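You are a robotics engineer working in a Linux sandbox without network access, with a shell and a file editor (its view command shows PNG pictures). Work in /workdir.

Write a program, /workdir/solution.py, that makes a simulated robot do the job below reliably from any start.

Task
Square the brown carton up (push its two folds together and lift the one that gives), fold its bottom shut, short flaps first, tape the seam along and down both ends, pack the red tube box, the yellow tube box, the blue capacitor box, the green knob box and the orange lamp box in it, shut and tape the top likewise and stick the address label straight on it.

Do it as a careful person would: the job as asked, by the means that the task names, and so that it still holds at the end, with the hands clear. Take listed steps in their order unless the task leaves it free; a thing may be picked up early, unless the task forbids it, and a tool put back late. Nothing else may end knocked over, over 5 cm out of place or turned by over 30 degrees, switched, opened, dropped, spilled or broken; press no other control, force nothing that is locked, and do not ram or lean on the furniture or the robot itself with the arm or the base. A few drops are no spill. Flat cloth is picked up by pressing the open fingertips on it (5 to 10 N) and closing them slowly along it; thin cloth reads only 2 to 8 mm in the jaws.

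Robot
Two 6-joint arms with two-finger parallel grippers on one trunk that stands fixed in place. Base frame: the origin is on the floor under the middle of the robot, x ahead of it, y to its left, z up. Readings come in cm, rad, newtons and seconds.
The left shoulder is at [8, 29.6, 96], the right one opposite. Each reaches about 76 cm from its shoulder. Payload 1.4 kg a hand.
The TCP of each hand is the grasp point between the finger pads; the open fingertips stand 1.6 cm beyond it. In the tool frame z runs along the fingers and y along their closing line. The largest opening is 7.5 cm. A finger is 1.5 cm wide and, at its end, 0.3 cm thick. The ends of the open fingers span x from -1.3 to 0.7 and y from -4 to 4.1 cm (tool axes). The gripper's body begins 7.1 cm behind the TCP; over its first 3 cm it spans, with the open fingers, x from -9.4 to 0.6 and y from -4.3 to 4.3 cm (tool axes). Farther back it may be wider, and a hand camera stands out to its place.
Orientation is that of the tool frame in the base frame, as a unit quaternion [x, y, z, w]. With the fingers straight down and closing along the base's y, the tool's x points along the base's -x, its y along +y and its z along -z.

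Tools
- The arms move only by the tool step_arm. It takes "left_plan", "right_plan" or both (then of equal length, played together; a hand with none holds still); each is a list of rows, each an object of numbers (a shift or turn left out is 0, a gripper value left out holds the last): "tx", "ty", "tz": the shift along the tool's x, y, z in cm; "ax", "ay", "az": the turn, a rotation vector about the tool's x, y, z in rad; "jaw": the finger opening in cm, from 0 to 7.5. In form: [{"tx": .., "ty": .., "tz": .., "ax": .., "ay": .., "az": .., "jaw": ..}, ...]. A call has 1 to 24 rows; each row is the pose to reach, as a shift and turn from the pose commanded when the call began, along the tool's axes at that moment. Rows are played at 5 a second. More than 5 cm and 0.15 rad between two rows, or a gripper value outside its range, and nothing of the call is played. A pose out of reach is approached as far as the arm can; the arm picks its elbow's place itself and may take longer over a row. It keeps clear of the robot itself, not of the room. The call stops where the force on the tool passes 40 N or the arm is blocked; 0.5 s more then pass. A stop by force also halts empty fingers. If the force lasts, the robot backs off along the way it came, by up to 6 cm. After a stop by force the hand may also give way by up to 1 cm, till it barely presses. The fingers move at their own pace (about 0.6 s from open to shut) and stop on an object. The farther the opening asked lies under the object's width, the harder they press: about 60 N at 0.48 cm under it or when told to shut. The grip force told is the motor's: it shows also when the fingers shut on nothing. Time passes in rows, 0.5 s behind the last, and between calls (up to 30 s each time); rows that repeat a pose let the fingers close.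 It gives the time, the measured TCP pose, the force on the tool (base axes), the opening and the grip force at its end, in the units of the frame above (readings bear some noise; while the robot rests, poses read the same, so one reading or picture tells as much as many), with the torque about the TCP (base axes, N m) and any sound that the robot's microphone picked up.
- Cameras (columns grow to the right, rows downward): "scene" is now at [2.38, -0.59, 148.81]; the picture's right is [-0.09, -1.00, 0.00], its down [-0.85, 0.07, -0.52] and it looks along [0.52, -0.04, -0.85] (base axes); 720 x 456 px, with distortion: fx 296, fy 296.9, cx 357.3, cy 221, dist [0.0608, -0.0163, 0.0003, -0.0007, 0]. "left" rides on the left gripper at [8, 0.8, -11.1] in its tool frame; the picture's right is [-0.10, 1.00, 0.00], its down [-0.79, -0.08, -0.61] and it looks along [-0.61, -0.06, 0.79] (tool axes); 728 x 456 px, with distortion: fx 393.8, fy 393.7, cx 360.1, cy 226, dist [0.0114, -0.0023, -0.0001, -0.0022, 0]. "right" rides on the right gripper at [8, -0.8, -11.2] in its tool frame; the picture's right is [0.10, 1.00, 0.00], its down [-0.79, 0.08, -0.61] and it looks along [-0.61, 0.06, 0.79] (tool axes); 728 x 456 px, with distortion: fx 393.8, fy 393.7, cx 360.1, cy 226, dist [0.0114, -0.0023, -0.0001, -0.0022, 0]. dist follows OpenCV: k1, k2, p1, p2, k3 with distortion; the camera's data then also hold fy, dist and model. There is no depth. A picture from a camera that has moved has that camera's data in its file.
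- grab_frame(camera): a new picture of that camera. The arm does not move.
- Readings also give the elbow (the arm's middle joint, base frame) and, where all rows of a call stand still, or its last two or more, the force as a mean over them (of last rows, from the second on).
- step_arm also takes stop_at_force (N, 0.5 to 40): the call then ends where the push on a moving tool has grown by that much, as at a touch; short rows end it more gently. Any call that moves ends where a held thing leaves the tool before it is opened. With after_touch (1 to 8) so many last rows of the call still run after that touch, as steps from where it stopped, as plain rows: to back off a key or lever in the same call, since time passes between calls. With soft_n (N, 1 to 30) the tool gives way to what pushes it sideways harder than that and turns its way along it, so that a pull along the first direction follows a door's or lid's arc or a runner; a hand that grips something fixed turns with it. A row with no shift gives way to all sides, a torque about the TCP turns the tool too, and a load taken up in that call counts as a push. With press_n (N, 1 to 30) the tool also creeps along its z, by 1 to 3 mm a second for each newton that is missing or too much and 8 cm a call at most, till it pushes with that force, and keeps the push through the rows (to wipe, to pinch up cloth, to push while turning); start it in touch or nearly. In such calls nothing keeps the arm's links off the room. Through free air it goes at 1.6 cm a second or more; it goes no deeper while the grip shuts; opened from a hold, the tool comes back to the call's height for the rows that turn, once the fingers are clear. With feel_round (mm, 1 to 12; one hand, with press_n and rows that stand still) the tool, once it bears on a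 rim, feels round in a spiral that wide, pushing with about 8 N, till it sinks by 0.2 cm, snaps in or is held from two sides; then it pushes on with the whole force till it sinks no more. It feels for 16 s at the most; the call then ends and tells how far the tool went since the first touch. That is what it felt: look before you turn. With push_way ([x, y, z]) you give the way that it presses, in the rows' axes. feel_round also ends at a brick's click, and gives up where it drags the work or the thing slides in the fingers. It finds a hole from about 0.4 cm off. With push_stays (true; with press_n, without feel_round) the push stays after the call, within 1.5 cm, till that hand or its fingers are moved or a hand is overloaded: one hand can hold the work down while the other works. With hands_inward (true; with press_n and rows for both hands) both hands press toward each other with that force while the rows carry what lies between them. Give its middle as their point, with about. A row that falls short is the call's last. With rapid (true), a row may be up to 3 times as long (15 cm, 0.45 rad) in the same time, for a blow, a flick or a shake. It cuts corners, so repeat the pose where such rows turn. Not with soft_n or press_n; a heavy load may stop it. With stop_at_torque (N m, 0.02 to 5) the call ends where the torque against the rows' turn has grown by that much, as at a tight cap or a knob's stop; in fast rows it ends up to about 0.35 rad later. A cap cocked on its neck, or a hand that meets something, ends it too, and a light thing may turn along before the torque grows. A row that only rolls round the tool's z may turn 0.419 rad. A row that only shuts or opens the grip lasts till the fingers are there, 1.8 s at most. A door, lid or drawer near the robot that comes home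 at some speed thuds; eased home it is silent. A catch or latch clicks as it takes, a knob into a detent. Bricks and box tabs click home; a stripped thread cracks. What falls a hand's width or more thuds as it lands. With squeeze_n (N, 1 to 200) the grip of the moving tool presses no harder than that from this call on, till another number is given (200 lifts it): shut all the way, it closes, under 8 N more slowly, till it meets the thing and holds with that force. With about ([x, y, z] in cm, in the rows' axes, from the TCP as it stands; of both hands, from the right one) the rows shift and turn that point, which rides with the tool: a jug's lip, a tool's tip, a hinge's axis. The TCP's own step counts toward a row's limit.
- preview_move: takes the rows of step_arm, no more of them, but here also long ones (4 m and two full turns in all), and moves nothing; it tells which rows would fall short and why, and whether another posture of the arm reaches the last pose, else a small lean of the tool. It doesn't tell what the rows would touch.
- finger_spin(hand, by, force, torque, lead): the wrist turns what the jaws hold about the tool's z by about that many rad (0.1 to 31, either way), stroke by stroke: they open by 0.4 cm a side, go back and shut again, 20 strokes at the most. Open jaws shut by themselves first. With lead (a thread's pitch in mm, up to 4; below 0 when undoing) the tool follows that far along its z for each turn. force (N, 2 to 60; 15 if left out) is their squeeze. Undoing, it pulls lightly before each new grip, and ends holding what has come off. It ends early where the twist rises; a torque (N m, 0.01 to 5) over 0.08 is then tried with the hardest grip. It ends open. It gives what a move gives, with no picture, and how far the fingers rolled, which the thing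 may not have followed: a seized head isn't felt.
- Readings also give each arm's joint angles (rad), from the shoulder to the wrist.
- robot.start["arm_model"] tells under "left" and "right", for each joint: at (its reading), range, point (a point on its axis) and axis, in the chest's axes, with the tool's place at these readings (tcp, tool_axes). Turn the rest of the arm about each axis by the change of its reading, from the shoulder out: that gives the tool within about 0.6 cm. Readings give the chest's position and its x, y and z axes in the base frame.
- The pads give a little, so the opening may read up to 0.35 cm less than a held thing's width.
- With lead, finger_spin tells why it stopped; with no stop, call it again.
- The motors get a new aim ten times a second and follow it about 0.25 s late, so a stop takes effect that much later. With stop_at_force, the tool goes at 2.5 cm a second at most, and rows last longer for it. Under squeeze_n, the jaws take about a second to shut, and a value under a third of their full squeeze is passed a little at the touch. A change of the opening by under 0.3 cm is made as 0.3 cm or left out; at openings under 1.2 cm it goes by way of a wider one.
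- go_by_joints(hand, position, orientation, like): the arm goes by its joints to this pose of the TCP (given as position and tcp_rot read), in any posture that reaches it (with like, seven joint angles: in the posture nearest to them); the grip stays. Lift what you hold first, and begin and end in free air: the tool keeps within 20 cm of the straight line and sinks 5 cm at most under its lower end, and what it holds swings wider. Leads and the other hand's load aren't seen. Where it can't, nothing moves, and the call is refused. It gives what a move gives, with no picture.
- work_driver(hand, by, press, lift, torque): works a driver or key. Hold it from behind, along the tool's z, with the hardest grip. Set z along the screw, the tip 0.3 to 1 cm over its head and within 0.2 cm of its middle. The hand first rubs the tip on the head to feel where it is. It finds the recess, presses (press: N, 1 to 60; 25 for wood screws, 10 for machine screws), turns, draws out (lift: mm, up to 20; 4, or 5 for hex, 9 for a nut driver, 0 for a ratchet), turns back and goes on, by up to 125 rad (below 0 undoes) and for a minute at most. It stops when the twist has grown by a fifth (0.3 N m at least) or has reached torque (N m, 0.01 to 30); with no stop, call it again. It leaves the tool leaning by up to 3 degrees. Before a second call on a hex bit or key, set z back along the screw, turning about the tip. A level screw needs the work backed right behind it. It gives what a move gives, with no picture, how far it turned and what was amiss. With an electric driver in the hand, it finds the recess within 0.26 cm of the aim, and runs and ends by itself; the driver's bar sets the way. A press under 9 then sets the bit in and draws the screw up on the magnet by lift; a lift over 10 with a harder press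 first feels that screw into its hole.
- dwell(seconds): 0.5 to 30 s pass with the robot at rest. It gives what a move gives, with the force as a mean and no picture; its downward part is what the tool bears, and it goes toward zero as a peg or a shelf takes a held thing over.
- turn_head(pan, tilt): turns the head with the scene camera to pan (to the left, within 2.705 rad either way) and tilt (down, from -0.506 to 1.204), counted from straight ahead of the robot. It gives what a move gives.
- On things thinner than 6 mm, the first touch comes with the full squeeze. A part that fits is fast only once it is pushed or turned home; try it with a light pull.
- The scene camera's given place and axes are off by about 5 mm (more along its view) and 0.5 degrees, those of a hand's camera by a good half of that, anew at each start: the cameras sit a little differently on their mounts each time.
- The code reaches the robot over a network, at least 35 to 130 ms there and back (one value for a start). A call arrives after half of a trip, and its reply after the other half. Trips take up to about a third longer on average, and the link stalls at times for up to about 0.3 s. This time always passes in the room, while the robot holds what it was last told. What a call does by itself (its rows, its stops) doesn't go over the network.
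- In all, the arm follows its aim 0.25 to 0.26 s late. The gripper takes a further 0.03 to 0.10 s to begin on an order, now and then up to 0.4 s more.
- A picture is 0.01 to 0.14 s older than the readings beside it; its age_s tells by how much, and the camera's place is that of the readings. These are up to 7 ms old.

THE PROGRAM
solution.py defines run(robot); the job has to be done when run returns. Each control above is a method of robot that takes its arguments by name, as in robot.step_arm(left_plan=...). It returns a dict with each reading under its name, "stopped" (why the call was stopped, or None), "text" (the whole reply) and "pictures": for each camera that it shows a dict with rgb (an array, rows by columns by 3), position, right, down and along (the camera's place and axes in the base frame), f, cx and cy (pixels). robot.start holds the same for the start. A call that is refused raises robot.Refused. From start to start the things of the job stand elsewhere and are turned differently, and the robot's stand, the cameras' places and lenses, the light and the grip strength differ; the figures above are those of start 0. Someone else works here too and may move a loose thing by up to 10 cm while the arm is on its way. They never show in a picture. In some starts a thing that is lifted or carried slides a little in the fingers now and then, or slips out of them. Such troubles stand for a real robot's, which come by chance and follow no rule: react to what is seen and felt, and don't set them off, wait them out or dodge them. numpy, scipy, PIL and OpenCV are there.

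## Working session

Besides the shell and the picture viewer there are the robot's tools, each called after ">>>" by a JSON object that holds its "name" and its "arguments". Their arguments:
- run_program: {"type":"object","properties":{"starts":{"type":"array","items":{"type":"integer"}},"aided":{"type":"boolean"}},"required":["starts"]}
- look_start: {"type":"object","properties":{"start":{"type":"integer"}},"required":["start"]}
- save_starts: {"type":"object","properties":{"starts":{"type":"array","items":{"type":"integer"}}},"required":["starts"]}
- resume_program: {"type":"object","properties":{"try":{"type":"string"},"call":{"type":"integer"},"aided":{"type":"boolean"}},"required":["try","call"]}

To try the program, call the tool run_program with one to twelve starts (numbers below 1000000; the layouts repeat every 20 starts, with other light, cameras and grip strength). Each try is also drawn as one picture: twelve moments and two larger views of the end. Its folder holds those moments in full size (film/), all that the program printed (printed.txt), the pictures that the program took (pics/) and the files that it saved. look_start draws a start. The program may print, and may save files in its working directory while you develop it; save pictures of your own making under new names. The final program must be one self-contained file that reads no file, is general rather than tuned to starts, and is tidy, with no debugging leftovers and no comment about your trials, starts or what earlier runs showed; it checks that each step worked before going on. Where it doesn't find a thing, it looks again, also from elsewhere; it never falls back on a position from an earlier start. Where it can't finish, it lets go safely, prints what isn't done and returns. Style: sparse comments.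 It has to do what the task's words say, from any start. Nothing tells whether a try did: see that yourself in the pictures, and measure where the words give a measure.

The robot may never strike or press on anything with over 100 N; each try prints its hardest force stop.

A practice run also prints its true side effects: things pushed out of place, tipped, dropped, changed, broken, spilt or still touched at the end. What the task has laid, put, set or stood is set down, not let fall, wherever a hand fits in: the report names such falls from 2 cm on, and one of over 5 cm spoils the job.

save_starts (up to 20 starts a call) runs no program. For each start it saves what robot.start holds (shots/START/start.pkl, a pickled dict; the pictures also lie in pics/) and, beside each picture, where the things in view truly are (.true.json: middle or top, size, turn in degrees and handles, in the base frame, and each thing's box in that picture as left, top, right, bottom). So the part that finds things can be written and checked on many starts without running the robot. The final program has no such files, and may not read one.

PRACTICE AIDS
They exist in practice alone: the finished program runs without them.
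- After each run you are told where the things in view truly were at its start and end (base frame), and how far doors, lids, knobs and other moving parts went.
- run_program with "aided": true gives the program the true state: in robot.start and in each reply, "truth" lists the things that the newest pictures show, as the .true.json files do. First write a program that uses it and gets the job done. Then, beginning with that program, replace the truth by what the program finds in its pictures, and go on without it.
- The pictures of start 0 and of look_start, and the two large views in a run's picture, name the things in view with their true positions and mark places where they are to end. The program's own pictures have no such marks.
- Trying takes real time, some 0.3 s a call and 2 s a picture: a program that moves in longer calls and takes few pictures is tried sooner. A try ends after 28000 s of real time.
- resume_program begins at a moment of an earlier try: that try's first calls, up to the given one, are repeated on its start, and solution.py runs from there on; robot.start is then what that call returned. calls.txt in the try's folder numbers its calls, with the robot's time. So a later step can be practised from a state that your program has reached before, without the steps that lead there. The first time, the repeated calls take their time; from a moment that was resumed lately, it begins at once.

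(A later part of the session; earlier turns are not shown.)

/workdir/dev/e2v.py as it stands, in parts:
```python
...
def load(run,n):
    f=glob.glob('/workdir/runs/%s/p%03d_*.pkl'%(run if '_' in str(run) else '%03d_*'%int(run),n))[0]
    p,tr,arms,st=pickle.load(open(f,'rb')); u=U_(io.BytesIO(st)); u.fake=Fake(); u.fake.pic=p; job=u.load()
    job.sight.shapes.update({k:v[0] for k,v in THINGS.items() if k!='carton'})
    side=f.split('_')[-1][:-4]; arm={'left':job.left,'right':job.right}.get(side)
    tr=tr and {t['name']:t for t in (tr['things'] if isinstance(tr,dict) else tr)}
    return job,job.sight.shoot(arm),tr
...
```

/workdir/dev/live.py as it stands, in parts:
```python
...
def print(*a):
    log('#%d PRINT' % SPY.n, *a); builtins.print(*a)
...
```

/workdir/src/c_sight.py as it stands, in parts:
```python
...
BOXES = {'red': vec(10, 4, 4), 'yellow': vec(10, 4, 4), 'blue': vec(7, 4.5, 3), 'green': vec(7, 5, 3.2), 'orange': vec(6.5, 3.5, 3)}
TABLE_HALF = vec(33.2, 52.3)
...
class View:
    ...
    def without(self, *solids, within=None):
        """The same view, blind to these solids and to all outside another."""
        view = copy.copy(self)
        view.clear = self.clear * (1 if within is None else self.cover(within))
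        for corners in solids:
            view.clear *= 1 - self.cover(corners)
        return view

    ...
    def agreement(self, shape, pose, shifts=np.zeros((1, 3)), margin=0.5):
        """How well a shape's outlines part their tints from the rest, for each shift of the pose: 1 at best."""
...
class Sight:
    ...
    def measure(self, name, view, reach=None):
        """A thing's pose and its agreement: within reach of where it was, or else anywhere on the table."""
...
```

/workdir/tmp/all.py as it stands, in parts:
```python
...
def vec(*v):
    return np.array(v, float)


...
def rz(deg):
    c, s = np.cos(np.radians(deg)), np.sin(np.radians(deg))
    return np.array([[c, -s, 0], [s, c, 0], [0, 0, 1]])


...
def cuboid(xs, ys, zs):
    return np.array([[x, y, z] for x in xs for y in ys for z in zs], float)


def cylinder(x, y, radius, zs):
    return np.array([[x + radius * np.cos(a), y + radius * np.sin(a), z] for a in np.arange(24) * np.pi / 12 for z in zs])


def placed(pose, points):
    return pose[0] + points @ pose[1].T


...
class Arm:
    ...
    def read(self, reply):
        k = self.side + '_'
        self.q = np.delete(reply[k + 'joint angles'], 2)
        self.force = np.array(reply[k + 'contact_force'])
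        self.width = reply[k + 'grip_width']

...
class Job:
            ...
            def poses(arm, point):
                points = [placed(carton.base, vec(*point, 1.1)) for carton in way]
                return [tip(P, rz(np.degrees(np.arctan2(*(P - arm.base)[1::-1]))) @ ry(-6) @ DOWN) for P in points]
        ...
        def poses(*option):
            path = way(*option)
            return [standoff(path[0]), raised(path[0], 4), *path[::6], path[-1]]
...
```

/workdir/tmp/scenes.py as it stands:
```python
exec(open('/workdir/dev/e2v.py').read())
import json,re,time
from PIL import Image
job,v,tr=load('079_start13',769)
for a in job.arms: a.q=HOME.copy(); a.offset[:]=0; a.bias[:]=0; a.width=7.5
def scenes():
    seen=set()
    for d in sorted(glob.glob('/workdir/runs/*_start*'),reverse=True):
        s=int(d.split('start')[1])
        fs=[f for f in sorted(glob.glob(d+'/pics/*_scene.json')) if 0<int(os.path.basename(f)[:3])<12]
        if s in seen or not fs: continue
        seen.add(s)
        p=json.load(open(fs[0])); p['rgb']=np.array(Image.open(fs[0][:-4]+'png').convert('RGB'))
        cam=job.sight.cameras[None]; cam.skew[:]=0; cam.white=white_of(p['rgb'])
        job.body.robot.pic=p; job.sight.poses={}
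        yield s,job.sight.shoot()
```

View /workdir/tmp/o.png

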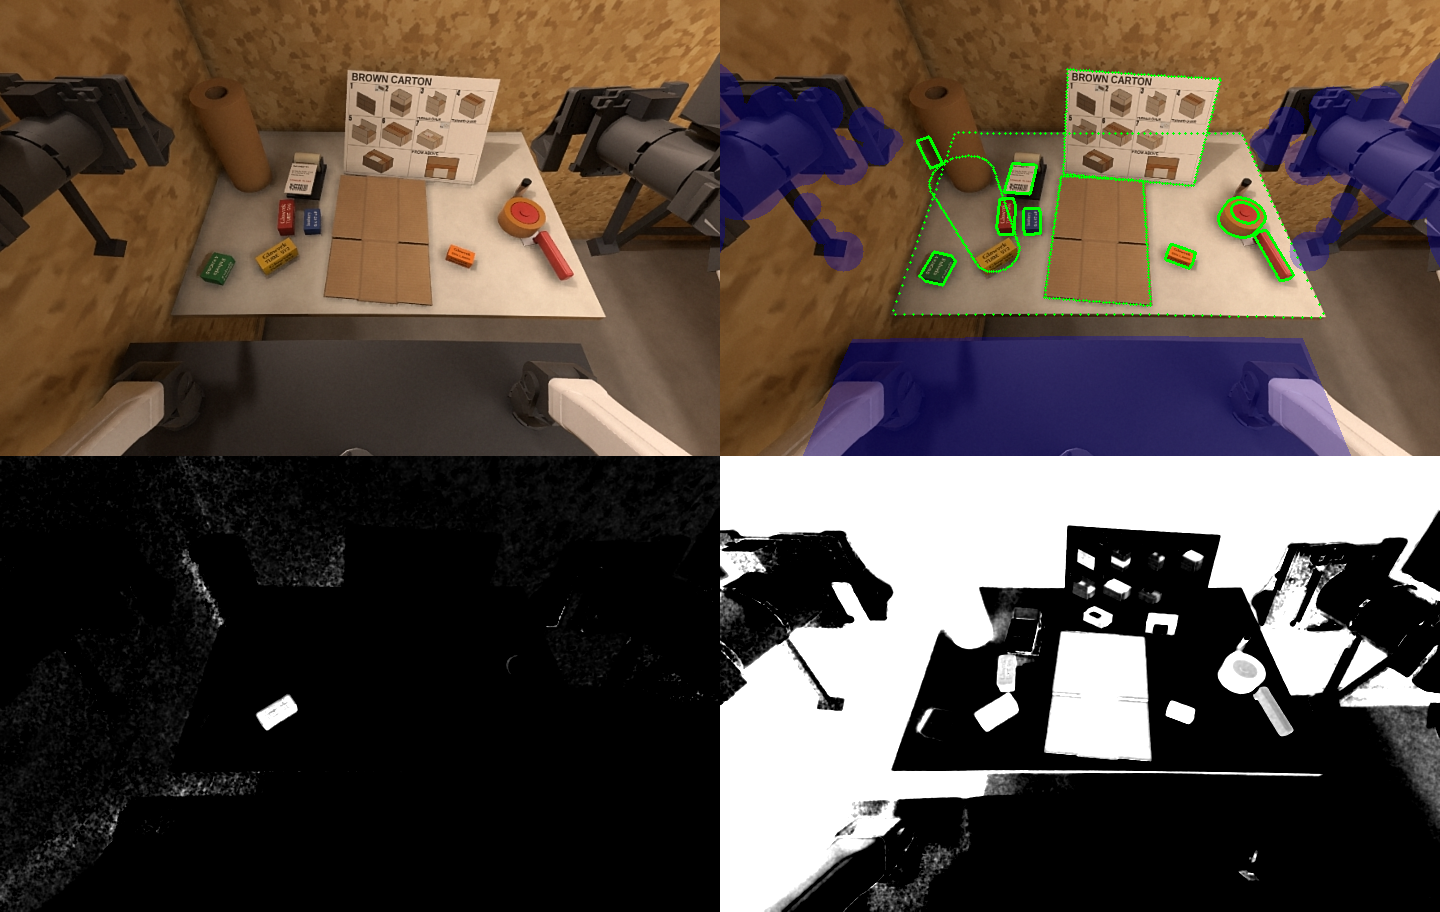

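```bash
cd /workdir && cat > tmp/q20.py <<'EOF'
exec(open('/workdir/tmp/scenes.py').read())
TR={}
for f in glob.glob('/workdir/shots/*/pics/*.true.json'):
    s=int(f.split('/')[-3])%20; t=json.load(open(f)); t=t['things'] if isinstance(t,dict) else t
    for x in t: TR.setdefault(s,{})[x['name']]=x
NM={'red':'red tube box','yellow':'yellow tube box','blue':'blue capacitor box','green':'green knob box','orange':'orange lamp box','label':'address label'}
part=int(sys.argv[1]); out={}
for k,(s,w) in enumerate(scenes()):
    if k%2!=part: continue
    o=''
    for n in ('card','table','gun','label','carton',*BOXES):
        pose,sc=job.sight.measure(n,w); job.sight.poses[n]=pose
        t=TR[s%20].get(NM.get(n)); e=np.linalg.norm((pose[0]-t['centre'])[:2]) if t else 0
        o+=' %s %.2f%s'%(n[:3],sc,'!!%.0f'%e if e>2.5 else '')
    out[s]=dict(job.sight.poses)
    print(s,o,job.sight.poses['table'][0][:2].round(),flush=True)
pickle.dump(out,open(f'/workdir/tmp/poses{part}.pkl','wb'))
EOF
export OMP_NUM_THREADS=1; python3 tmp/q20.py 0 > tmp/a0.txt & python3 tmp/q20.py 1 > tmp/a1.txt; wait; cat tmp/a0.txt tmp/a1.txt | awk '{print $1%20, $0}' | sort -n | cut -d' ' -f2-
```

```text
0  car 0.51 tab 0.63 gun 0.81 lab 0.90 car 0.88 red 0.84 yel 0.87 blu 0.82 gre 0.91 ora 0.63 [63. -3.]
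100  car 0.52 tab 0.66 gun 0.88 lab 0.93 car 0.89 red 0.92 yel 0.97 blu 0.94 gre 0.98 ora 0.83 [63. -3.]
1  car 0.38 tab 0.22 gun 0.77 lab 0.86 car 0.86 red 0.94 yel 0.93 blu 0.87 gre 0.91 ora 0.61 [54. -7.]
201  car 0.42 tab 0.22 gun 0.82 lab 0.86 car 0.90 red 0.96 yel 0.96 blu 0.88 gre 0.91 ora 0.71 [54. -7.]
102  car 0.39 tab 0.43 gun 0.83 lab 0.85 car 0.76 red 0.95 yel 0.86 blu 0.81 gre 0.93 ora 0.73 [63. -9.]
2  car 0.50 tab 0.63 gun 0.86 lab 0.88 car 0.91 red 0.97 yel 0.91 blu 0.89 gre 0.97 ora 0.80 [63. -8.]
103  car 0.51 tab 0.55 gun 0.88 lab 0.90 car 0.80 red 0.90 yel 0.71 blu 0.97 gre 0.97 ora 0.83 [62.  3.]
203  car 0.51 tab 0.55 gun 0.82 lab 0.84 car 0.80 red 0.84 yel 0.79 blu 0.86 gre 0.93 ora 0.35 [64.  3.]
3  car 0.50 tab 0.58 gun 0.86 lab 0.92 car 0.78 red 0.89 yel 0.71 blu 0.93 gre 0.97 ora 0.87 [63.  2.]
204  car 0.50 tab 0.39 gun 0.78 lab 0.81 car 0.87 red 0.97 yel 0.82 blu 0.93 gre 0.92 ora 0.59 [54. -3.]
4  car 0.49 tab 0.36 gun 0.84 lab 0.83 car 0.90 red 0.98 yel 0.80 blu 0.94 gre 0.92 ora 0.74 [53. -2.]
105  car 0.53 tab 0.62 gun 0.79 lab 0.90 car 0.80 red 0.82 yel 0.89 blu 0.57 gre 0.93 ora 0.58 [58. -7.]
5  car 0.48 tab 0.41 gun 0.77 lab 0.89 car 0.78 red 0.86 yel 0.85 blu 0.65 gre 0.91 ora 0.54 [58. -7.]
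206  car 0.50 tab 0.62 gun 0.91 lab 0.91 car 0.96 red 0.95 yel 0.97 blu 0.96 gre 0.93 ora 0.88 [58.  1.]
6  car 0.46 tab 0.44 gun 0.87 lab 0.89 car 0.90 red 0.95 yel 0.93 blu 0.96 gre 0.93 ora 0.78 [58.  1.]
207  car 0.67 tab 0.57 gun 0.84 lab 0.87 car 0.73 red 0.97 yel 0.92 blu 0.93 gre 0.94 ora 0.83 [59. -7.]
7  car 0.64 tab 0.60 gun 0.81 lab 0.87 car 0.73 red 0.97 yel 0.86 blu 0.92 gre 0.92 ora 0.79 [58. -7.]
208  car 0.48 tab 0.26 gun 0.70 lab 0.91 car 0.51 red 0.25!!4 yel 0.86 blu 0.97 gre 0.91 ora 0.39 [42. -8.]
8  car 0.40 tab 0.19 gun 0.75 lab 0.83 car 0.57 red 0.43 yel 0.95 blu 0.94 gre 0.94 ora 0.51 [45. -7.]
209  car 0.50 tab 0.57 gun 0.87 lab 0.87 car 0.85 red 0.92 yel 0.87 blu 0.80 gre 0.97 ora 0.79 [63. -2.]
9  car 0.48 tab 0.52 gun 0.81 lab 0.82 car 0.81 red 0.87 yel 0.75 blu 0.85 gre 0.93 ora 0.52 [63. -4.]
10  car 0.51 tab 0.65 gun 0.87 lab 0.92 car 0.90 red 0.98 yel 0.89 blu 0.97 gre 0.94 ora 0.83 [63. -3.]
110  car 0.50 tab 0.64 gun 0.81 lab 0.88 car 0.86 red 0.93 yel 0.68 blu 0.87 gre 0.90 ora 0.59 [63. -2.]
11  car 0.48 tab 0.63 gun 0.86 lab 0.89 car 0.86 red 0.88 yel 0.90 blu 0.92 gre 0.96 ora 0.65 [62.  2.]
111  car 0.49 tab 0.47 gun 0.89 lab 0.91 car 0.84 red 0.93 yel 0.98 blu 0.96 gre 0.98 ora 0.72 [63.  3.]
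211  car 0.48 tab 0.62 gun 0.86 lab 0.89 car 0.88 red 0.89 yel 0.92 blu 0.91 gre 0.97 ora 0.69 [63.  1.]
112  car 0.49 tab 0.54 gun 0.73 lab 0.86 car 0.76 red 0.88 yel 0.80 blu 0.80 gre 0.89 ora 0.55 [58. -7.]
12  car 0.39 tab 0.40 gun 0.80 lab 0.87 car 0.80 red 0.92 yel 0.92 blu 0.90 gre 0.96 ora 0.72 [59. -9.]
113  car 0.39 tab 0.24 gun 0.87 lab 0.94 car 0.72 red 0.95 yel 0.98 blu 0.98 gre 0.93 ora 0.91 [55. -4.]
13  car 0.41 tab 0.33 gun 0.84 lab 0.91 car 0.90 red 0.90 yel 0.89 blu 0.94 gre 0.84 ora 0.72 [54. -3.]
213  car 0.44 tab 0.36 gun 0.82 lab 0.93 car 0.90 red 0.93 yel 0.93 blu 0.95 gre 0.94 ora 0.79 [53. -3.]
14  car 0.40 tab 0.46 gun 0.80 lab 0.89 car 0.71 red 0.96 yel 0.93 blu 0.89 gre 0.99 ora 0.85 [58. -8.]
214  car 0.50 tab 0.62 gun 0.82 lab 0.90 car 0.91 red 0.95 yel 0.88 blu 0.92 gre 0.97 ora 0.70 [59. -7.]
115  car 0.48 tab 0.20 gun 0.80 lab 0.84 car 0.61 red 0.97 yel 0.73 blu 0.93 gre 0.92 ora 0.76 [50. -7.]
15  car 0.40 tab 0.22 gun 0.80 lab 0.88 car 0.62 red 0.97 yel 0.85 blu 0.94 gre 0.92 ora 0.75 [51. -8.]
215  car 0.50 tab 0.29 gun 0.76 lab 0.88 car 0.64 red 0.97 yel 0.72 blu 0.90 gre 0.93 ora 0.73 [49. -7.]
16  car 0.48 tab 0.27 gun 0.83 lab 0.89 car 0.79 red 0.88 yel 0.89 blu 0.92 gre 0.87 ora 0.67 [53.  8.]
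216  car 0.39 tab 0.26 gun 0.82 lab 0.87 car 0.68 red 0.76 yel 0.80 blu 0.90 gre 0.86 ora 0.63 [53.  7.]
117  car 0.53 tab 0.64 gun 0.89 lab 0.89 car 0.92 red 0.94 yel 0.94 blu 0.53 gre 0.94 ora 0.84 [63. -8.]
17  car 0.53 tab 0.57 gun 0.87 lab 0.86 car 0.93 red 0.92 yel 0.94 blu 0.77 gre 0.95 ora 0.55 [63. -7.]
118  car 0.55 tab 0.63 gun 0.86 lab 0.90 car 0.94 red 0.91 yel 0.94 blu 0.71 gre 0.91 ora 0.68 [63. -3.]
18  car 0.45 tab 0.52 gun 0.83 lab 0.89 car 0.79 red 0.88 yel 0.87 blu 0.39 gre 0.91 ora 0.66 [63. -3.]
119  car 0.48 tab 0.44 gun 0.91 lab 0.91 car 0.88 red 0.92 yel 0.94 blu 0.95 gre 0.96 ora 0.84 [64.  2.]
19  car 0.49 tab 0.46 gun 0.91 lab 0.91 car 0.92 red 0.92 yel 0.96 blu 0.97 gre 0.97 ora 0.89 [62.  2.]
```

```bash
cd /workdir && cat > tmp/q21.py <<'EOF'
exec(open('/workdir/tmp/scenes.py').read())
PO={**pickle.load(open('tmp/poses0.pkl','rb')),**pickle.load(open('tmp/poses1.pkl','rb'))}
cyl=cylinder(0,0,6.2,[0,30]); rows=[]
line=np.arange(-54,54,1.0); shifts=cuboid(line,line,[0]); P0=vec(53,0,74)
for s,w in scenes():
    po=PO[s]; T=po['table'][0]+vec(10.6,41.3,0)
    w=w.without(*(placed(pose,c) for k,pose in po.items() if k!='table' for _,c in job.sight.shapes[k]),within=placed(po['table'],cuboid(*zip(-TABLE_HALF-3,TABLE_HALF+3),[0,9])))
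    near=np.linalg.norm(P0+shifts-T,axis=1)<5; o=[]
    for tint in ('brown','warm'):
        sc=w.agreement([(tint,cyl)],(P0,rz(0)),shifts,0.8); o+=[sc[near].max(),sc[~near].max()]
        far=np.linalg.norm(P0+shifts-T,axis=1)>10; o+=[sc[far].max()]
    rows.append(o); print(s,np.array(o),end=';')
r=np.array(rows); print(); print(r.min(0),r.max(0),(r[:,0]/r[:,2]).min(),(r[:,3]/r[:,5]).min())
EOF
python3 tmp/q21.py
```

```text
216 [0.36 0.21 0.2  0.09 0.06 0.06];215 [0.38 0.26 0.25 0.09 0.08 0.08];214 [0.34 0.31 0.31 0.08 0.07 0.07];213 [0.26 0.34 0.34 0.07 0.07 0.07];211 [0.3  0.2  0.18 0.08 0.07 0.07];209 [0.35 0.23 0.22 0.08 0.07 0.07];208 [0.3  0.25 0.25 0.08 0.08 0.08];207 [0.31 0.2  0.2  0.08 0.07 0.07];206 [0.38 0.25 0.25 0.1  0.08 0.08];204 [0.37 0.26 0.24 0.09 0.08 0.08];203 [0.35 0.23 0.23 0.08 0.08 0.08];201 [0.36 0.24 0.24 0.08 0.07 0.07];119 [0.23 0.17 0.17 0.06 0.06 0.06];118 [0.36 0.23 0.22 0.08 0.07 0.07];117 [0.35 0.22 0.21 0.09 0.08 0.07];115 [0.37 0.26 0.25 0.09 0.08 0.08];113 [0.27 0.32 0.32 0.08 0.06 0.06];112 [0.33 0.31 0.31 0.08 0.07 0.06];111 [0.31 0.18 0.17 0.08 0.07 0.07];110 [0.35 0.22 0.22 0.09 0.07 0.07];105 [0.28 0.17 0.16 0.08 0.07 0.06];103 [0.33 0.23 0.23 0.08 0.07 0.07];102 [0.34 0.4  0.4  0.09 0.08 0.08];100 [0.32 0.23 0.23 0.08 0.07 0.07];5 [0.3  0.19 0.18 0.07 0.07 0.06];3 [0.34 0.22 0.22 0.08 0.08 0.08];2 [0.35 0.39 0.39 0.08 0.08 0.08];19 [0.25 0.18 0.18 0.06 0.06 0.06];17 [0.33 0.21 0.21 0.08 0.07 0.07];13 [0.27 0.3  0.3  0.07 0.07 0.06];12 [0.33 0.33 0.33 0.08 0.07 0.07];11 [0.29 0.19 0.19 0.08 0.07 0.07];10 [0.35 0.25 0.25 0.08 0.07 0.07];0 [0.32 0.2  0.2  0.08 0.07 0.07];9 [0.35 0.38 0.38 0.08 0.07 0.07];8 [0.34 0.24 0.24 0.1  0.08 0.07];7 [0.32 0.22 0.21 0.08 0.08 0.07];6 [0.35 0.25 0.25 0.09 0.08 0.08];4 [0.35 0.32 0.32 0.09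 0.08 0.08];16 [0.35 0.24 0.24 0.08 0.06 0.06];15 [0.38 0.26 0.25 0.1  0.08 0.08];14 [0.33 0.32 0.32 0.08 0.08 0.07];1 [0.36 0.25 0.24 0.08 0.07 0.06];18 [0.34 0.22 0.21 0.09 0.07 0.07];
[0.23 0.17 0.16 0.06 0.06 0.06] [0.38 0.4  0.4  0.1  0.08 0.08] 0.7718799219319609 1.0281888814496023
```

```bash
cd /workdir; ls; wc -l src/*
```

```text
__pycache__
dev
old
pics
runs
shots
solution.py
src
start0
tmp
  124 src/a_geom.py
  299 src/b_arm.py
  412 src/c_sight.py
 1031 src/d_job.py
   14 src/e_run.py
 1880 total
```

```bash
cd /workdir; cat src/a_geom.py src/b_arm.py
```

```text
import copy
import re
from contextlib import suppress
from dataclasses import dataclass, replace
from itertools import product

import cv2
import numpy as np
from scipy.ndimage import map_coordinates
from scipy.optimize import least_squares
from scipy.spatial.transform import Rotation

X, Y, Z = np.eye(3)
DOWN = np.diag([-1.0, 1.0, -1.0])
TIP = 1.6
TABLE = 74.0


class Failed(Exception):
    pass


def vec(*v):
    return np.array(v, float)


def unit(v):
    return np.asarray(v, float) / np.linalg.norm(v)


def turn(v):
    return Rotation.from_rotvec(v).as_matrix()


def rotvec(R):
    return Rotation.from_matrix(R).as_rotvec()


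def rx(deg):
    c, s = np.cos(np.radians(deg)), np.sin(np.radians(deg))
    return np.array([[1, 0, 0], [0, c, -s], [0, s, c]])


def ry(deg):
    c, s = np.cos(np.radians(deg)), np.sin(np.radians(deg))
    return np.array([[c, 0, s], [0, 1, 0], [-s, 0, c]])


def rz(deg):
    c, s = np.cos(np.radians(deg)), np.sin(np.radians(deg))
    return np.array([[c, -s, 0], [s, c, 0], [0, 0, 1]])


def axes(z, x=None, y=None):
    """Frame with this z and the nearest x or y."""
    z = unit(z)
    if x is not None:
        y = unit(np.cross(z, x))
    x = unit(np.cross(y, z))
    return np.column_stack([x, np.cross(z, x), z])


def wrap(deg, period=360):
    return (deg + period / 2) % period - period / 2


def tip(point, R):
    """Tool pose that puts the fingertips at a point."""
    return np.asarray(point, float) - TIP * R[:, 2], R


def compose(a, b):
    return a[0] + a[1] @ b[0], a[1] @ b[1]


def inverse(pose):
    return -pose[1].T @ pose[0], pose[1].T


def raised(pose, cm):
    return pose[0] + cm * Z, pose[1]


def blend(a, b, share):
    return a[0] + (b[0] - a[0]) * share, turn(rotvec(b[1] @ a[1].T) * share) @ a[1]


def heading(R):
    return np.degrees(np.arctan2(R[1, 0], R[0, 0]))


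def block(x, y, yaw, half_x, half_y, height=0):
    """An upright block on the table: centre, axes and half sizes."""
    return vec(x, y, TABLE + height / 2), rz(yaw), vec(half_x, half_y, height / 2)


def apart(a, b):
    """Gap between two blocks, seen from above."""
    (P, R, h), (Q, S, k) = a, b
    ways = np.vstack([unit(v * vec(1, 1, 0)) for v in (R[:, 0], R[:, 1], S[:, 0], S[:, 1])])
    return (np.abs(ways @ (P - Q)) - np.abs(ways @ R) @ h - np.abs(ways @ S) @ k).max()


def cuboid(xs, ys, zs):
    return np.array([[x, y, z] for x in xs for y in ys for z in zs], float)


def cylinder(x, y, radius, zs):
    return np.array([[x + radius * np.cos(a), y + radius * np.sin(a), z] for a in np.arange(24) * np.pi / 12 for z in zs])


def placed(pose, points):
    return pose[0] + points @ pose[1].T


def around(pose, points):
    """The block round some points of a pose's frame."""
    low, high = points.min(0), points.max(0)
    return placed(pose, (low + high) / 2), pose[1], (high - low) / 2


def steps(a, b, n):
    """n values from a (left out) to b."""
    return list(np.linspace(a, b, n + 1)[1:])


# ---------------------------------------------------------------- arms

UPPER, FORE, BEND, WRIST = 26.4, 25.225, 0.2404, 7.38
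HAND = vec(4.4, 0, 16.68)
LIMITS = np.array([[-2.58, 3.01], [-1.53, 2.05], [0.45, 3.05], [-1.535, 1.535], [0.04, 3.10], [-2.059, 2.059]])
SPARE = 0.035
FRICTION = np.radians([0.38, 1.35, 1.0, 1.15, 1.25, 1.15])
DROOP = np.radians([0, -0.15, -0.2, 0, 0, 0])
STIFFNESS = vec(80, 80, 80, 10, 10, 10)
FINGER = np.array([[-0.3, 0.2, 0.9, 0.8], [-1.3, 0.4, -1.3, 1.6], [-1.5, 0.6, -4, 1.9], [-4.8, 0.6, -4.5, 1.9]])
PALM = np.array([[x, y, -8, 2.4] for x in (-1.4, -7.4) for y in (-2.4, 2.4)] + [[-4.4, 0, -12, 3.3], [-4.4, 0, -15, 3.3]]
                + [[9, 0, -12.3, 2.3], [5, 0, -13, 1.4], [1.5, 0, -13, 1.4]])
HOME = vec(0, -0.6, 1.9, 0.6, 1.57, 0)


class Arm:
    """Joint angles are as read; poses are true ones, that is, corrected by offset and bias."""

    def __init__(self, side):
        self.side = side
        self.sign = -1 if side == 'left' else 1
        self.base = vec(6, -30 * self.sign, 96)
        self.offset, self.bias = np.zeros(6), np.zeros(3)
        self.trim = np.zeros(6)
        self.way = np.zeros(6)
        self.load = self.weight = self.cargo = None
        self.busy = False
        self.held = np.zeros((0, 4))

    def chain(self, q):
        s, d = self.sign, np.degrees(q)
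        R1 = rz(s * d[0])
        shoulder = self.base + 2 * R1[:, 0]
        elbow = shoulder + UPPER * R1 @ ry(d[1])[:, 2]
        pitch = elbow + FORE * R1 @ ry(d[1] + d[2] - np.degrees(BEND))[:, 2]
        R4 = R1 @ ry(d[1] + d[2] + d[3])
        wrist = pitch + WRIST * R4[:, 2]
        R = R4 @ rx(s * (d[4] - 90)) @ rz(s * d[5])
        points = np.array([self.base, shoulder, elbow, pitch, wrist, wrist])
        spins = np.array([s * Z, R1[:, 1], R1[:, 1], R1[:, 1], s * R4[:, 0], s * R[:, 2]])
        return wrist + R @ HAND, R, points, spins

    def pose(self, q=None):
        P, R = self.chain((self.q if q is None else q) + self.offset)[:2]
        return P + self.bias, R

    def solve(self, P, R):
        """Joints for a pose and their least distance from a limit (negative: out of reach)."""
        s = self.sign
        w = P - R @ HAND - self.base - self.bias
        yaw = np.arctan2(w[1], w[0])
        M = rz(-np.degrees(yaw)) @ R
        lean = np.arctan2(M[0, 2], M[2, 2])
        r, h = np.hypot(w[0], w[1]) - 2 - WRIST * np.sin(lean), w[2] - WRIST * np.cos(lean)
        c = (r * r + h * h - UPPER ** 2 - FORE ** 2) / (2 * UPPER * FORE)
        bend = np.arccos(np.clip(c, -1, 1))
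        q2 = np.arctan2(r, h) - np.arctan2(FORE * np.sin(bend), UPPER + FORE * np.cos(bend))
        q4 = wrap(lean - q2 - bend - BEND, 2 * np.pi)
        q = vec(s * yaw, q2, bend + BEND, q4, np.pi / 2 - s * np.arcsin(np.clip(M[1, 2], -1, 1)),
                s * np.arctan2(M[1, 0], M[1, 1])) - self.offset
        return q, min((q - LIMITS[:, 0]).min(), (LIMITS[:, 1] - q).min()) - max(0, c - 1)

    def joints(self, P, R):
        """Joints for a pose; at a limit the fingertips keep their place and the hand leans a little."""
        q, room = self.solve(P, R)
        if room > SPARE:
            return q

        def miss(q):
            P1, R1 = self.pose(q)
            return np.r_[P1 - P + TIP * (R1 - R)[:, 2], 3 * rotvec(R1 @ R.T)]
        low, high = LIMITS[:, 0] + SPARE, LIMITS[:, 1] - SPARE
        fit = least_squares(miss, np.clip(q, low + 1e-6, high - 1e-6), bounds=(low, high), ftol=1e-4)
        if np.linalg.norm(fit.fun) > 0.6:
            raise Failed(f'the {self.side} hand cannot reach {np.round(P)}')
        return fit.x

    def balls(self, q):
        """Centres and radii of balls that cover the arm and what it holds."""
        P, R, (_, _, elbow, pitch, wrist, _), spins = self.chain(q + self.offset)
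        fingers = [FINGER * vec(1, s, 1, 1) + vec(0, s * self.width / 2, 0, 0) for s in (-1, 1)]
        hand = np.vstack(fingers + [PALM, self.held])
        knee = pitch + turn(BEND * spins[2]) @ (elbow - pitch)
        motor = -self.sign * spins[4]
        links = np.vstack([elbow, np.linspace(knee, pitch, 6), (pitch + wrist) / 2 + 3 * motor, np.linspace(wrist, wrist + 6 * motor, 3)])
        return np.vstack([P + hand[:, :3] @ R.T, links]) + self.bias, np.r_[hand[:, 3], [6.2] * 2, [4.5] * 5, [3.6] * 4]

    def hand(self, swing, lean, roll=0):
        """Leans the fingers forward, swings them inward and rolls them, mirrored for the two arms."""
        return rz(self.sign * swing) @ ry(-lean) @ rz(self.sign * roll) @ DOWN

    def yielding(self, q, force, point):
        """How far the joints give while the tool exerts a force at a point of its own frame."""
        P, R, points, spins = self.chain(q + self.offset)
        return (np.cross(P + R @ point - points, force) * spins).sum(1) / 100 / STIFFNESS

    def command(self, q):
        """Motor aim that brings the joints to q against friction and load."""
        step = q - self.goal
        self.way = np.where(np.abs(step) > 5e-4, np.sign(step), self.way)
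        self.goal = q
        aim = q + FRICTION * self.way + DROOP + self.trim
        for load in (self.load, self.weight):
            if load is not None:
                aim = aim + self.yielding(q, *load)
        return np.clip(aim, LIMITS[:, 0] - vec(0, 0, 0.1, 0, 0, 0), LIMITS[:, 1])

    def read(self, reply):
        k = self.side + '_'
        self.q = np.delete(reply[k + 'joint angles'], 2)
        self.force = np.array(reply[k + 'contact_force'])
        self.width = reply[k + 'grip_width']

    def rest(self):
        self.aim, self.goal = self.q.copy(), self.q.copy()
        self.way, self.trim = np.zeros(6), np.zeros(6)

    @property
    def target(self):
        return self.pose(self.goal)

    @property
    def tip(self):
        P, R = self.pose()
        return P + TIP * R[:, 2]


class Body:
    def __init__(self, robot):
        self.robot = robot
        self.left, self.right = self.arms = Arm('left'), Arm('right')
        self.room = {'platform': (vec(0, 0, 80), np.eye(3), vec(17.5, 43.5, 6.3)),
                     'mast': (vec(-3, 0, 125), np.eye(3), vec(4, 4, 40)),
                     'table': (vec(60, 0, TABLE - 10), np.eye(3), vec(50, 70, 10))}
        self.heard = ''
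        self.note(robot.start)
        for arm in self.arms:
            arm.rest()

    def note(self, reply):
        for arm in self.arms:
            arm.read(reply)
        self.heard += ''.join(line for line in reply['text'].splitlines() if line.startswith('heard'))
        return reply

    def drive(self, aims, jaws=None, **options):
        """Plays lists of motor aims."""
        n = max(map(len, aims.values()))
        rows = {arm: [arm.aim] for arm in aims}
        for k in range(n):
            ends = {arm: (rows[arm][-1], a[min(k, len(a) - 1)]) for arm, a in aims.items()}
            parts = 1
            for arm, (a, b) in ends.items():
                (P0, R0), (P1, R1) = arm.chain(a)[:2], arm.chain(b)[:2]
                parts = max(parts, int(np.linalg.norm(P1 - P0) / 4.7) + 1,
                            int(np.linalg.norm(rotvec(R0.T @ R1)) / 0.143) + 1)
            for arm, (a, b) in ends.items():
                rows[arm] += steps(a, b, parts)
        for first in range(1, len(next(iter(rows.values()))), 24):
            plans = {}
            for arm, qs in rows.items():
                start = inverse(arm.chain(arm.aim)[:2])
                plan = plans[arm.side + '_plan'] = []
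                for q in qs[first:first + 24]:
                    P, R = compose(start, arm.chain(q)[:2])
                    plan.append(dict(zip(('tx', 'ty', 'tz', 'ax', 'ay', 'az'), np.r_[P, rotvec(R)].tolist())))
                    if jaws and arm in jaws:
                        plan[-1]['jaw'] = float(jaws[arm])
                    arm.aim = q
            reply = self.note(self.robot.step_arm(**plans, **options))
            if reply['stopped']:
                for arm in self.arms:
                    arm.rest()
                raise Failed(reply['stopped'])
            if last := re.search(r'row (\d+): the arm would meet', reply['text']):
                for arm, qs in rows.items():
                    arm.aim, arm.goal = qs[first + int(last[1]) - 2], arm.q
                raise Failed('an arm would meet the robot')

    def track(self, frames, jaws=None, at=vec(0, 0, TIP), **options):
        """Plays one frame a row; a frame gives for each arm a pose and the force to exert at a tool point."""
        joints = [{arm: arm.joints(*pose) for arm, (pose, _) in frame.items()} for frame in frames]
        aims = {arm: [] for arm in frames[0]}
        for frame, qs in zip(frames, joints):
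            for arm, (_, force) in frame.items():
                arm.load = None if force is None else (force, at)
                aims[arm].append(arm.command(qs[arm]))
        self.drive(aims, jaws, **options)

    def glide(self, goals, speed=2.0, jaws=None, **options):
        """Straight lines to poses, at about speed cm a row and without any force."""
        starts = {arm: arm.target for arm in goals}
        n = 1 + int(max(max(np.linalg.norm(goals[arm][0] - P) / speed,
                            np.linalg.norm(rotvec(goals[arm][1] @ R.T)) / min(0.12, 0.06 * speed))
                        for arm, (P, R) in starts.items()))
        self.track([{arm: (blend(starts[arm], goals[arm], s), None) for arm in goals} for s in steps(0, 1, n)],
                   jaws, **options)

    def move(self, arm, *poses, **options):
        for pose in poses:
            self.glide({arm: pose}, **options)

    def shift(self, arm, by, **options):
        P, R = arm.target
        self.glide({arm: (P + by, R)}, **options)

    def press(self, forces, rows=5, at=vec(0, 0, TIP)):
        """Changes the forces that the hands exert where they stand."""
        old = {arm: arm.load[0] if arm.load else np.zeros(3) for arm in forces}
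        self.track([{arm: (arm.target, old[arm] + (force - old[arm]) * s) for arm, force in forces.items()}
                    for s in steps(0, 1, rows)], at=at)

    def settle(self, *arms, rounds=2):
        """Removes what is left of the joints' lag, in free air."""
        for _ in range(rounds):
            aims = {}
            for arm in arms:
                miss = arm.goal - arm.q
                off = np.abs(miss) > np.radians([0.08, 0.12, 0.12, 0.25, 0.3, 0.6])
                if off.any():
                    arm.trim = arm.trim + miss * off * np.where(miss * arm.way < 0, 0.5, 1)
                    arm.way = np.where(off, np.sign(miss), arm.way)
                    aims[arm] = [arm.command(arm.goal)]
            if aims:
                self.drive(aims)

    def relax(self, arm):
        """Takes the aim back to where the hand has got, so that it does not spring on when it opens."""
        if arm.pose()[0][2] - arm.target[0][2] > 0.6:
            self.move(arm, arm.pose(), speed=0.8)

    def jaws(self, openings, **options):
        self.drive({arm: [arm.aim] for arm in openings}, openings, **options)

    def wait(self, seconds):
        self.note(self.robot.dwell(seconds=seconds))

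    def gauge(self, arm, without=()):
        """A function that tells how far the arm is from everything else at given joints."""
        centres, frames, halves = map(np.array, zip(*(v for k, v in self.room.items() if k not in without)))
        other = self.left if arm is self.right else self.right
        others, sizes = other.balls(other.goal)

        def clearance(q):
            points, radii = arm.balls(q)
            d = np.abs((points - centres[:, None]) @ frames) - halves[:, None]
            to_blocks = np.linalg.norm(np.maximum(d, 0), axis=2) + np.minimum(d.max(2), 0)
            to_other = np.linalg.norm(points - others[:, None], axis=2) - sizes[:, None]
            return (np.vstack([to_blocks, to_other]) - radii).min()
        return clearance

    def route(self, arm, goal):
        """Joint angles along a clear way to the goal."""
        clearance, start = self.gauge(arm), arm.goal
        first, last = clearance(start), clearance(goal)

        def line(a, b):
            return steps(a, b, int(np.abs(b - a) @ vec(12, 11, 9, 7, 6, 5)) + 1)

        def clear(q):
            return clearance(q) > min(3, first - 0.3 + slope * np.abs(q - start).sum(), last - 0.3 + slope * np.abs(q - goal).sum())

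        rng = np.random.default_rng(0)
        for spread, slope in ((0, 3), (0.15, 3), (0.3, 3), (0, 1.5), (0.15, 1.5), (0.3, 1.5), (0.5, 1.5), (0.5, 0.7), (0.8, 0.7)):
            ways = []
            for k in range(150 if spread else 1):
                vias = np.array([start, goal] if k % 2 else [(start + goal) / 2])
                vias += spread * rng.normal(size=vias.shape) * vec(0.6, 0.7, 0.8, 1, 1, 1) * (k % 3 > 0)
                vias += min(2 * spread, 1) * rng.random() ** 2 * (HOME - vias) * vec(0, 1, 1, 1, 1, 0)
                vias = np.clip(vias, LIMITS[:, 0] + 0.12, LIMITS[:, 1] - 0.12)
                stops = [start, *vias, goal]
                if all(map(clear, vias)):
                    ways.append([q for a, b in zip(stops, stops[1:]) for q in line(a, b)])
            for way in sorted(ways, key=len):
                if all(map(clear, way[1::3] + way[2::3] + way[::3])):
                    return way
        raise Failed(f'no clear way for the {arm.side} arm')

    def travel(self, arm, goal, jaw=None):
        """Takes an arm to a pose or to joint angles, round whatever is in the way."""
        goal = arm.joints(*goal) if isinstance(goal, tuple) else goal
        arm.trim, arm.load = np.zeros(6), None
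        if jaw is not None and jaw < arm.width - 0.3:
            self.jaws({arm: jaw})
        if np.abs(goal - arm.goal).max() > 1e-3:
            self.drive({arm: [arm.command(q) for q in self.route(arm, goal)]})
            self.realign(arm)
        if jaw is not None and jaw > arm.width + 0.3:
            self.jaws({arm: jaw})

    def realign(self, arm):
        """In free air, sets the commanded pose absolutely where a stop has left it in doubt."""
        if np.linalg.norm(arm.pose()[0] - arm.target[0]) > 1.5 or np.abs(arm.q - arm.goal).max() > 0.07:
            P, R = arm.chain(arm.aim)[:2]
            with suppress(self.robot.Refused):
                self.note(self.robot.go_by_joints(hand=arm.side, position=P.tolist(), like=np.insert(arm.aim, 2, 0).tolist(),
                                                  orientation=Rotation.from_matrix(R).as_quat().tolist()))
```

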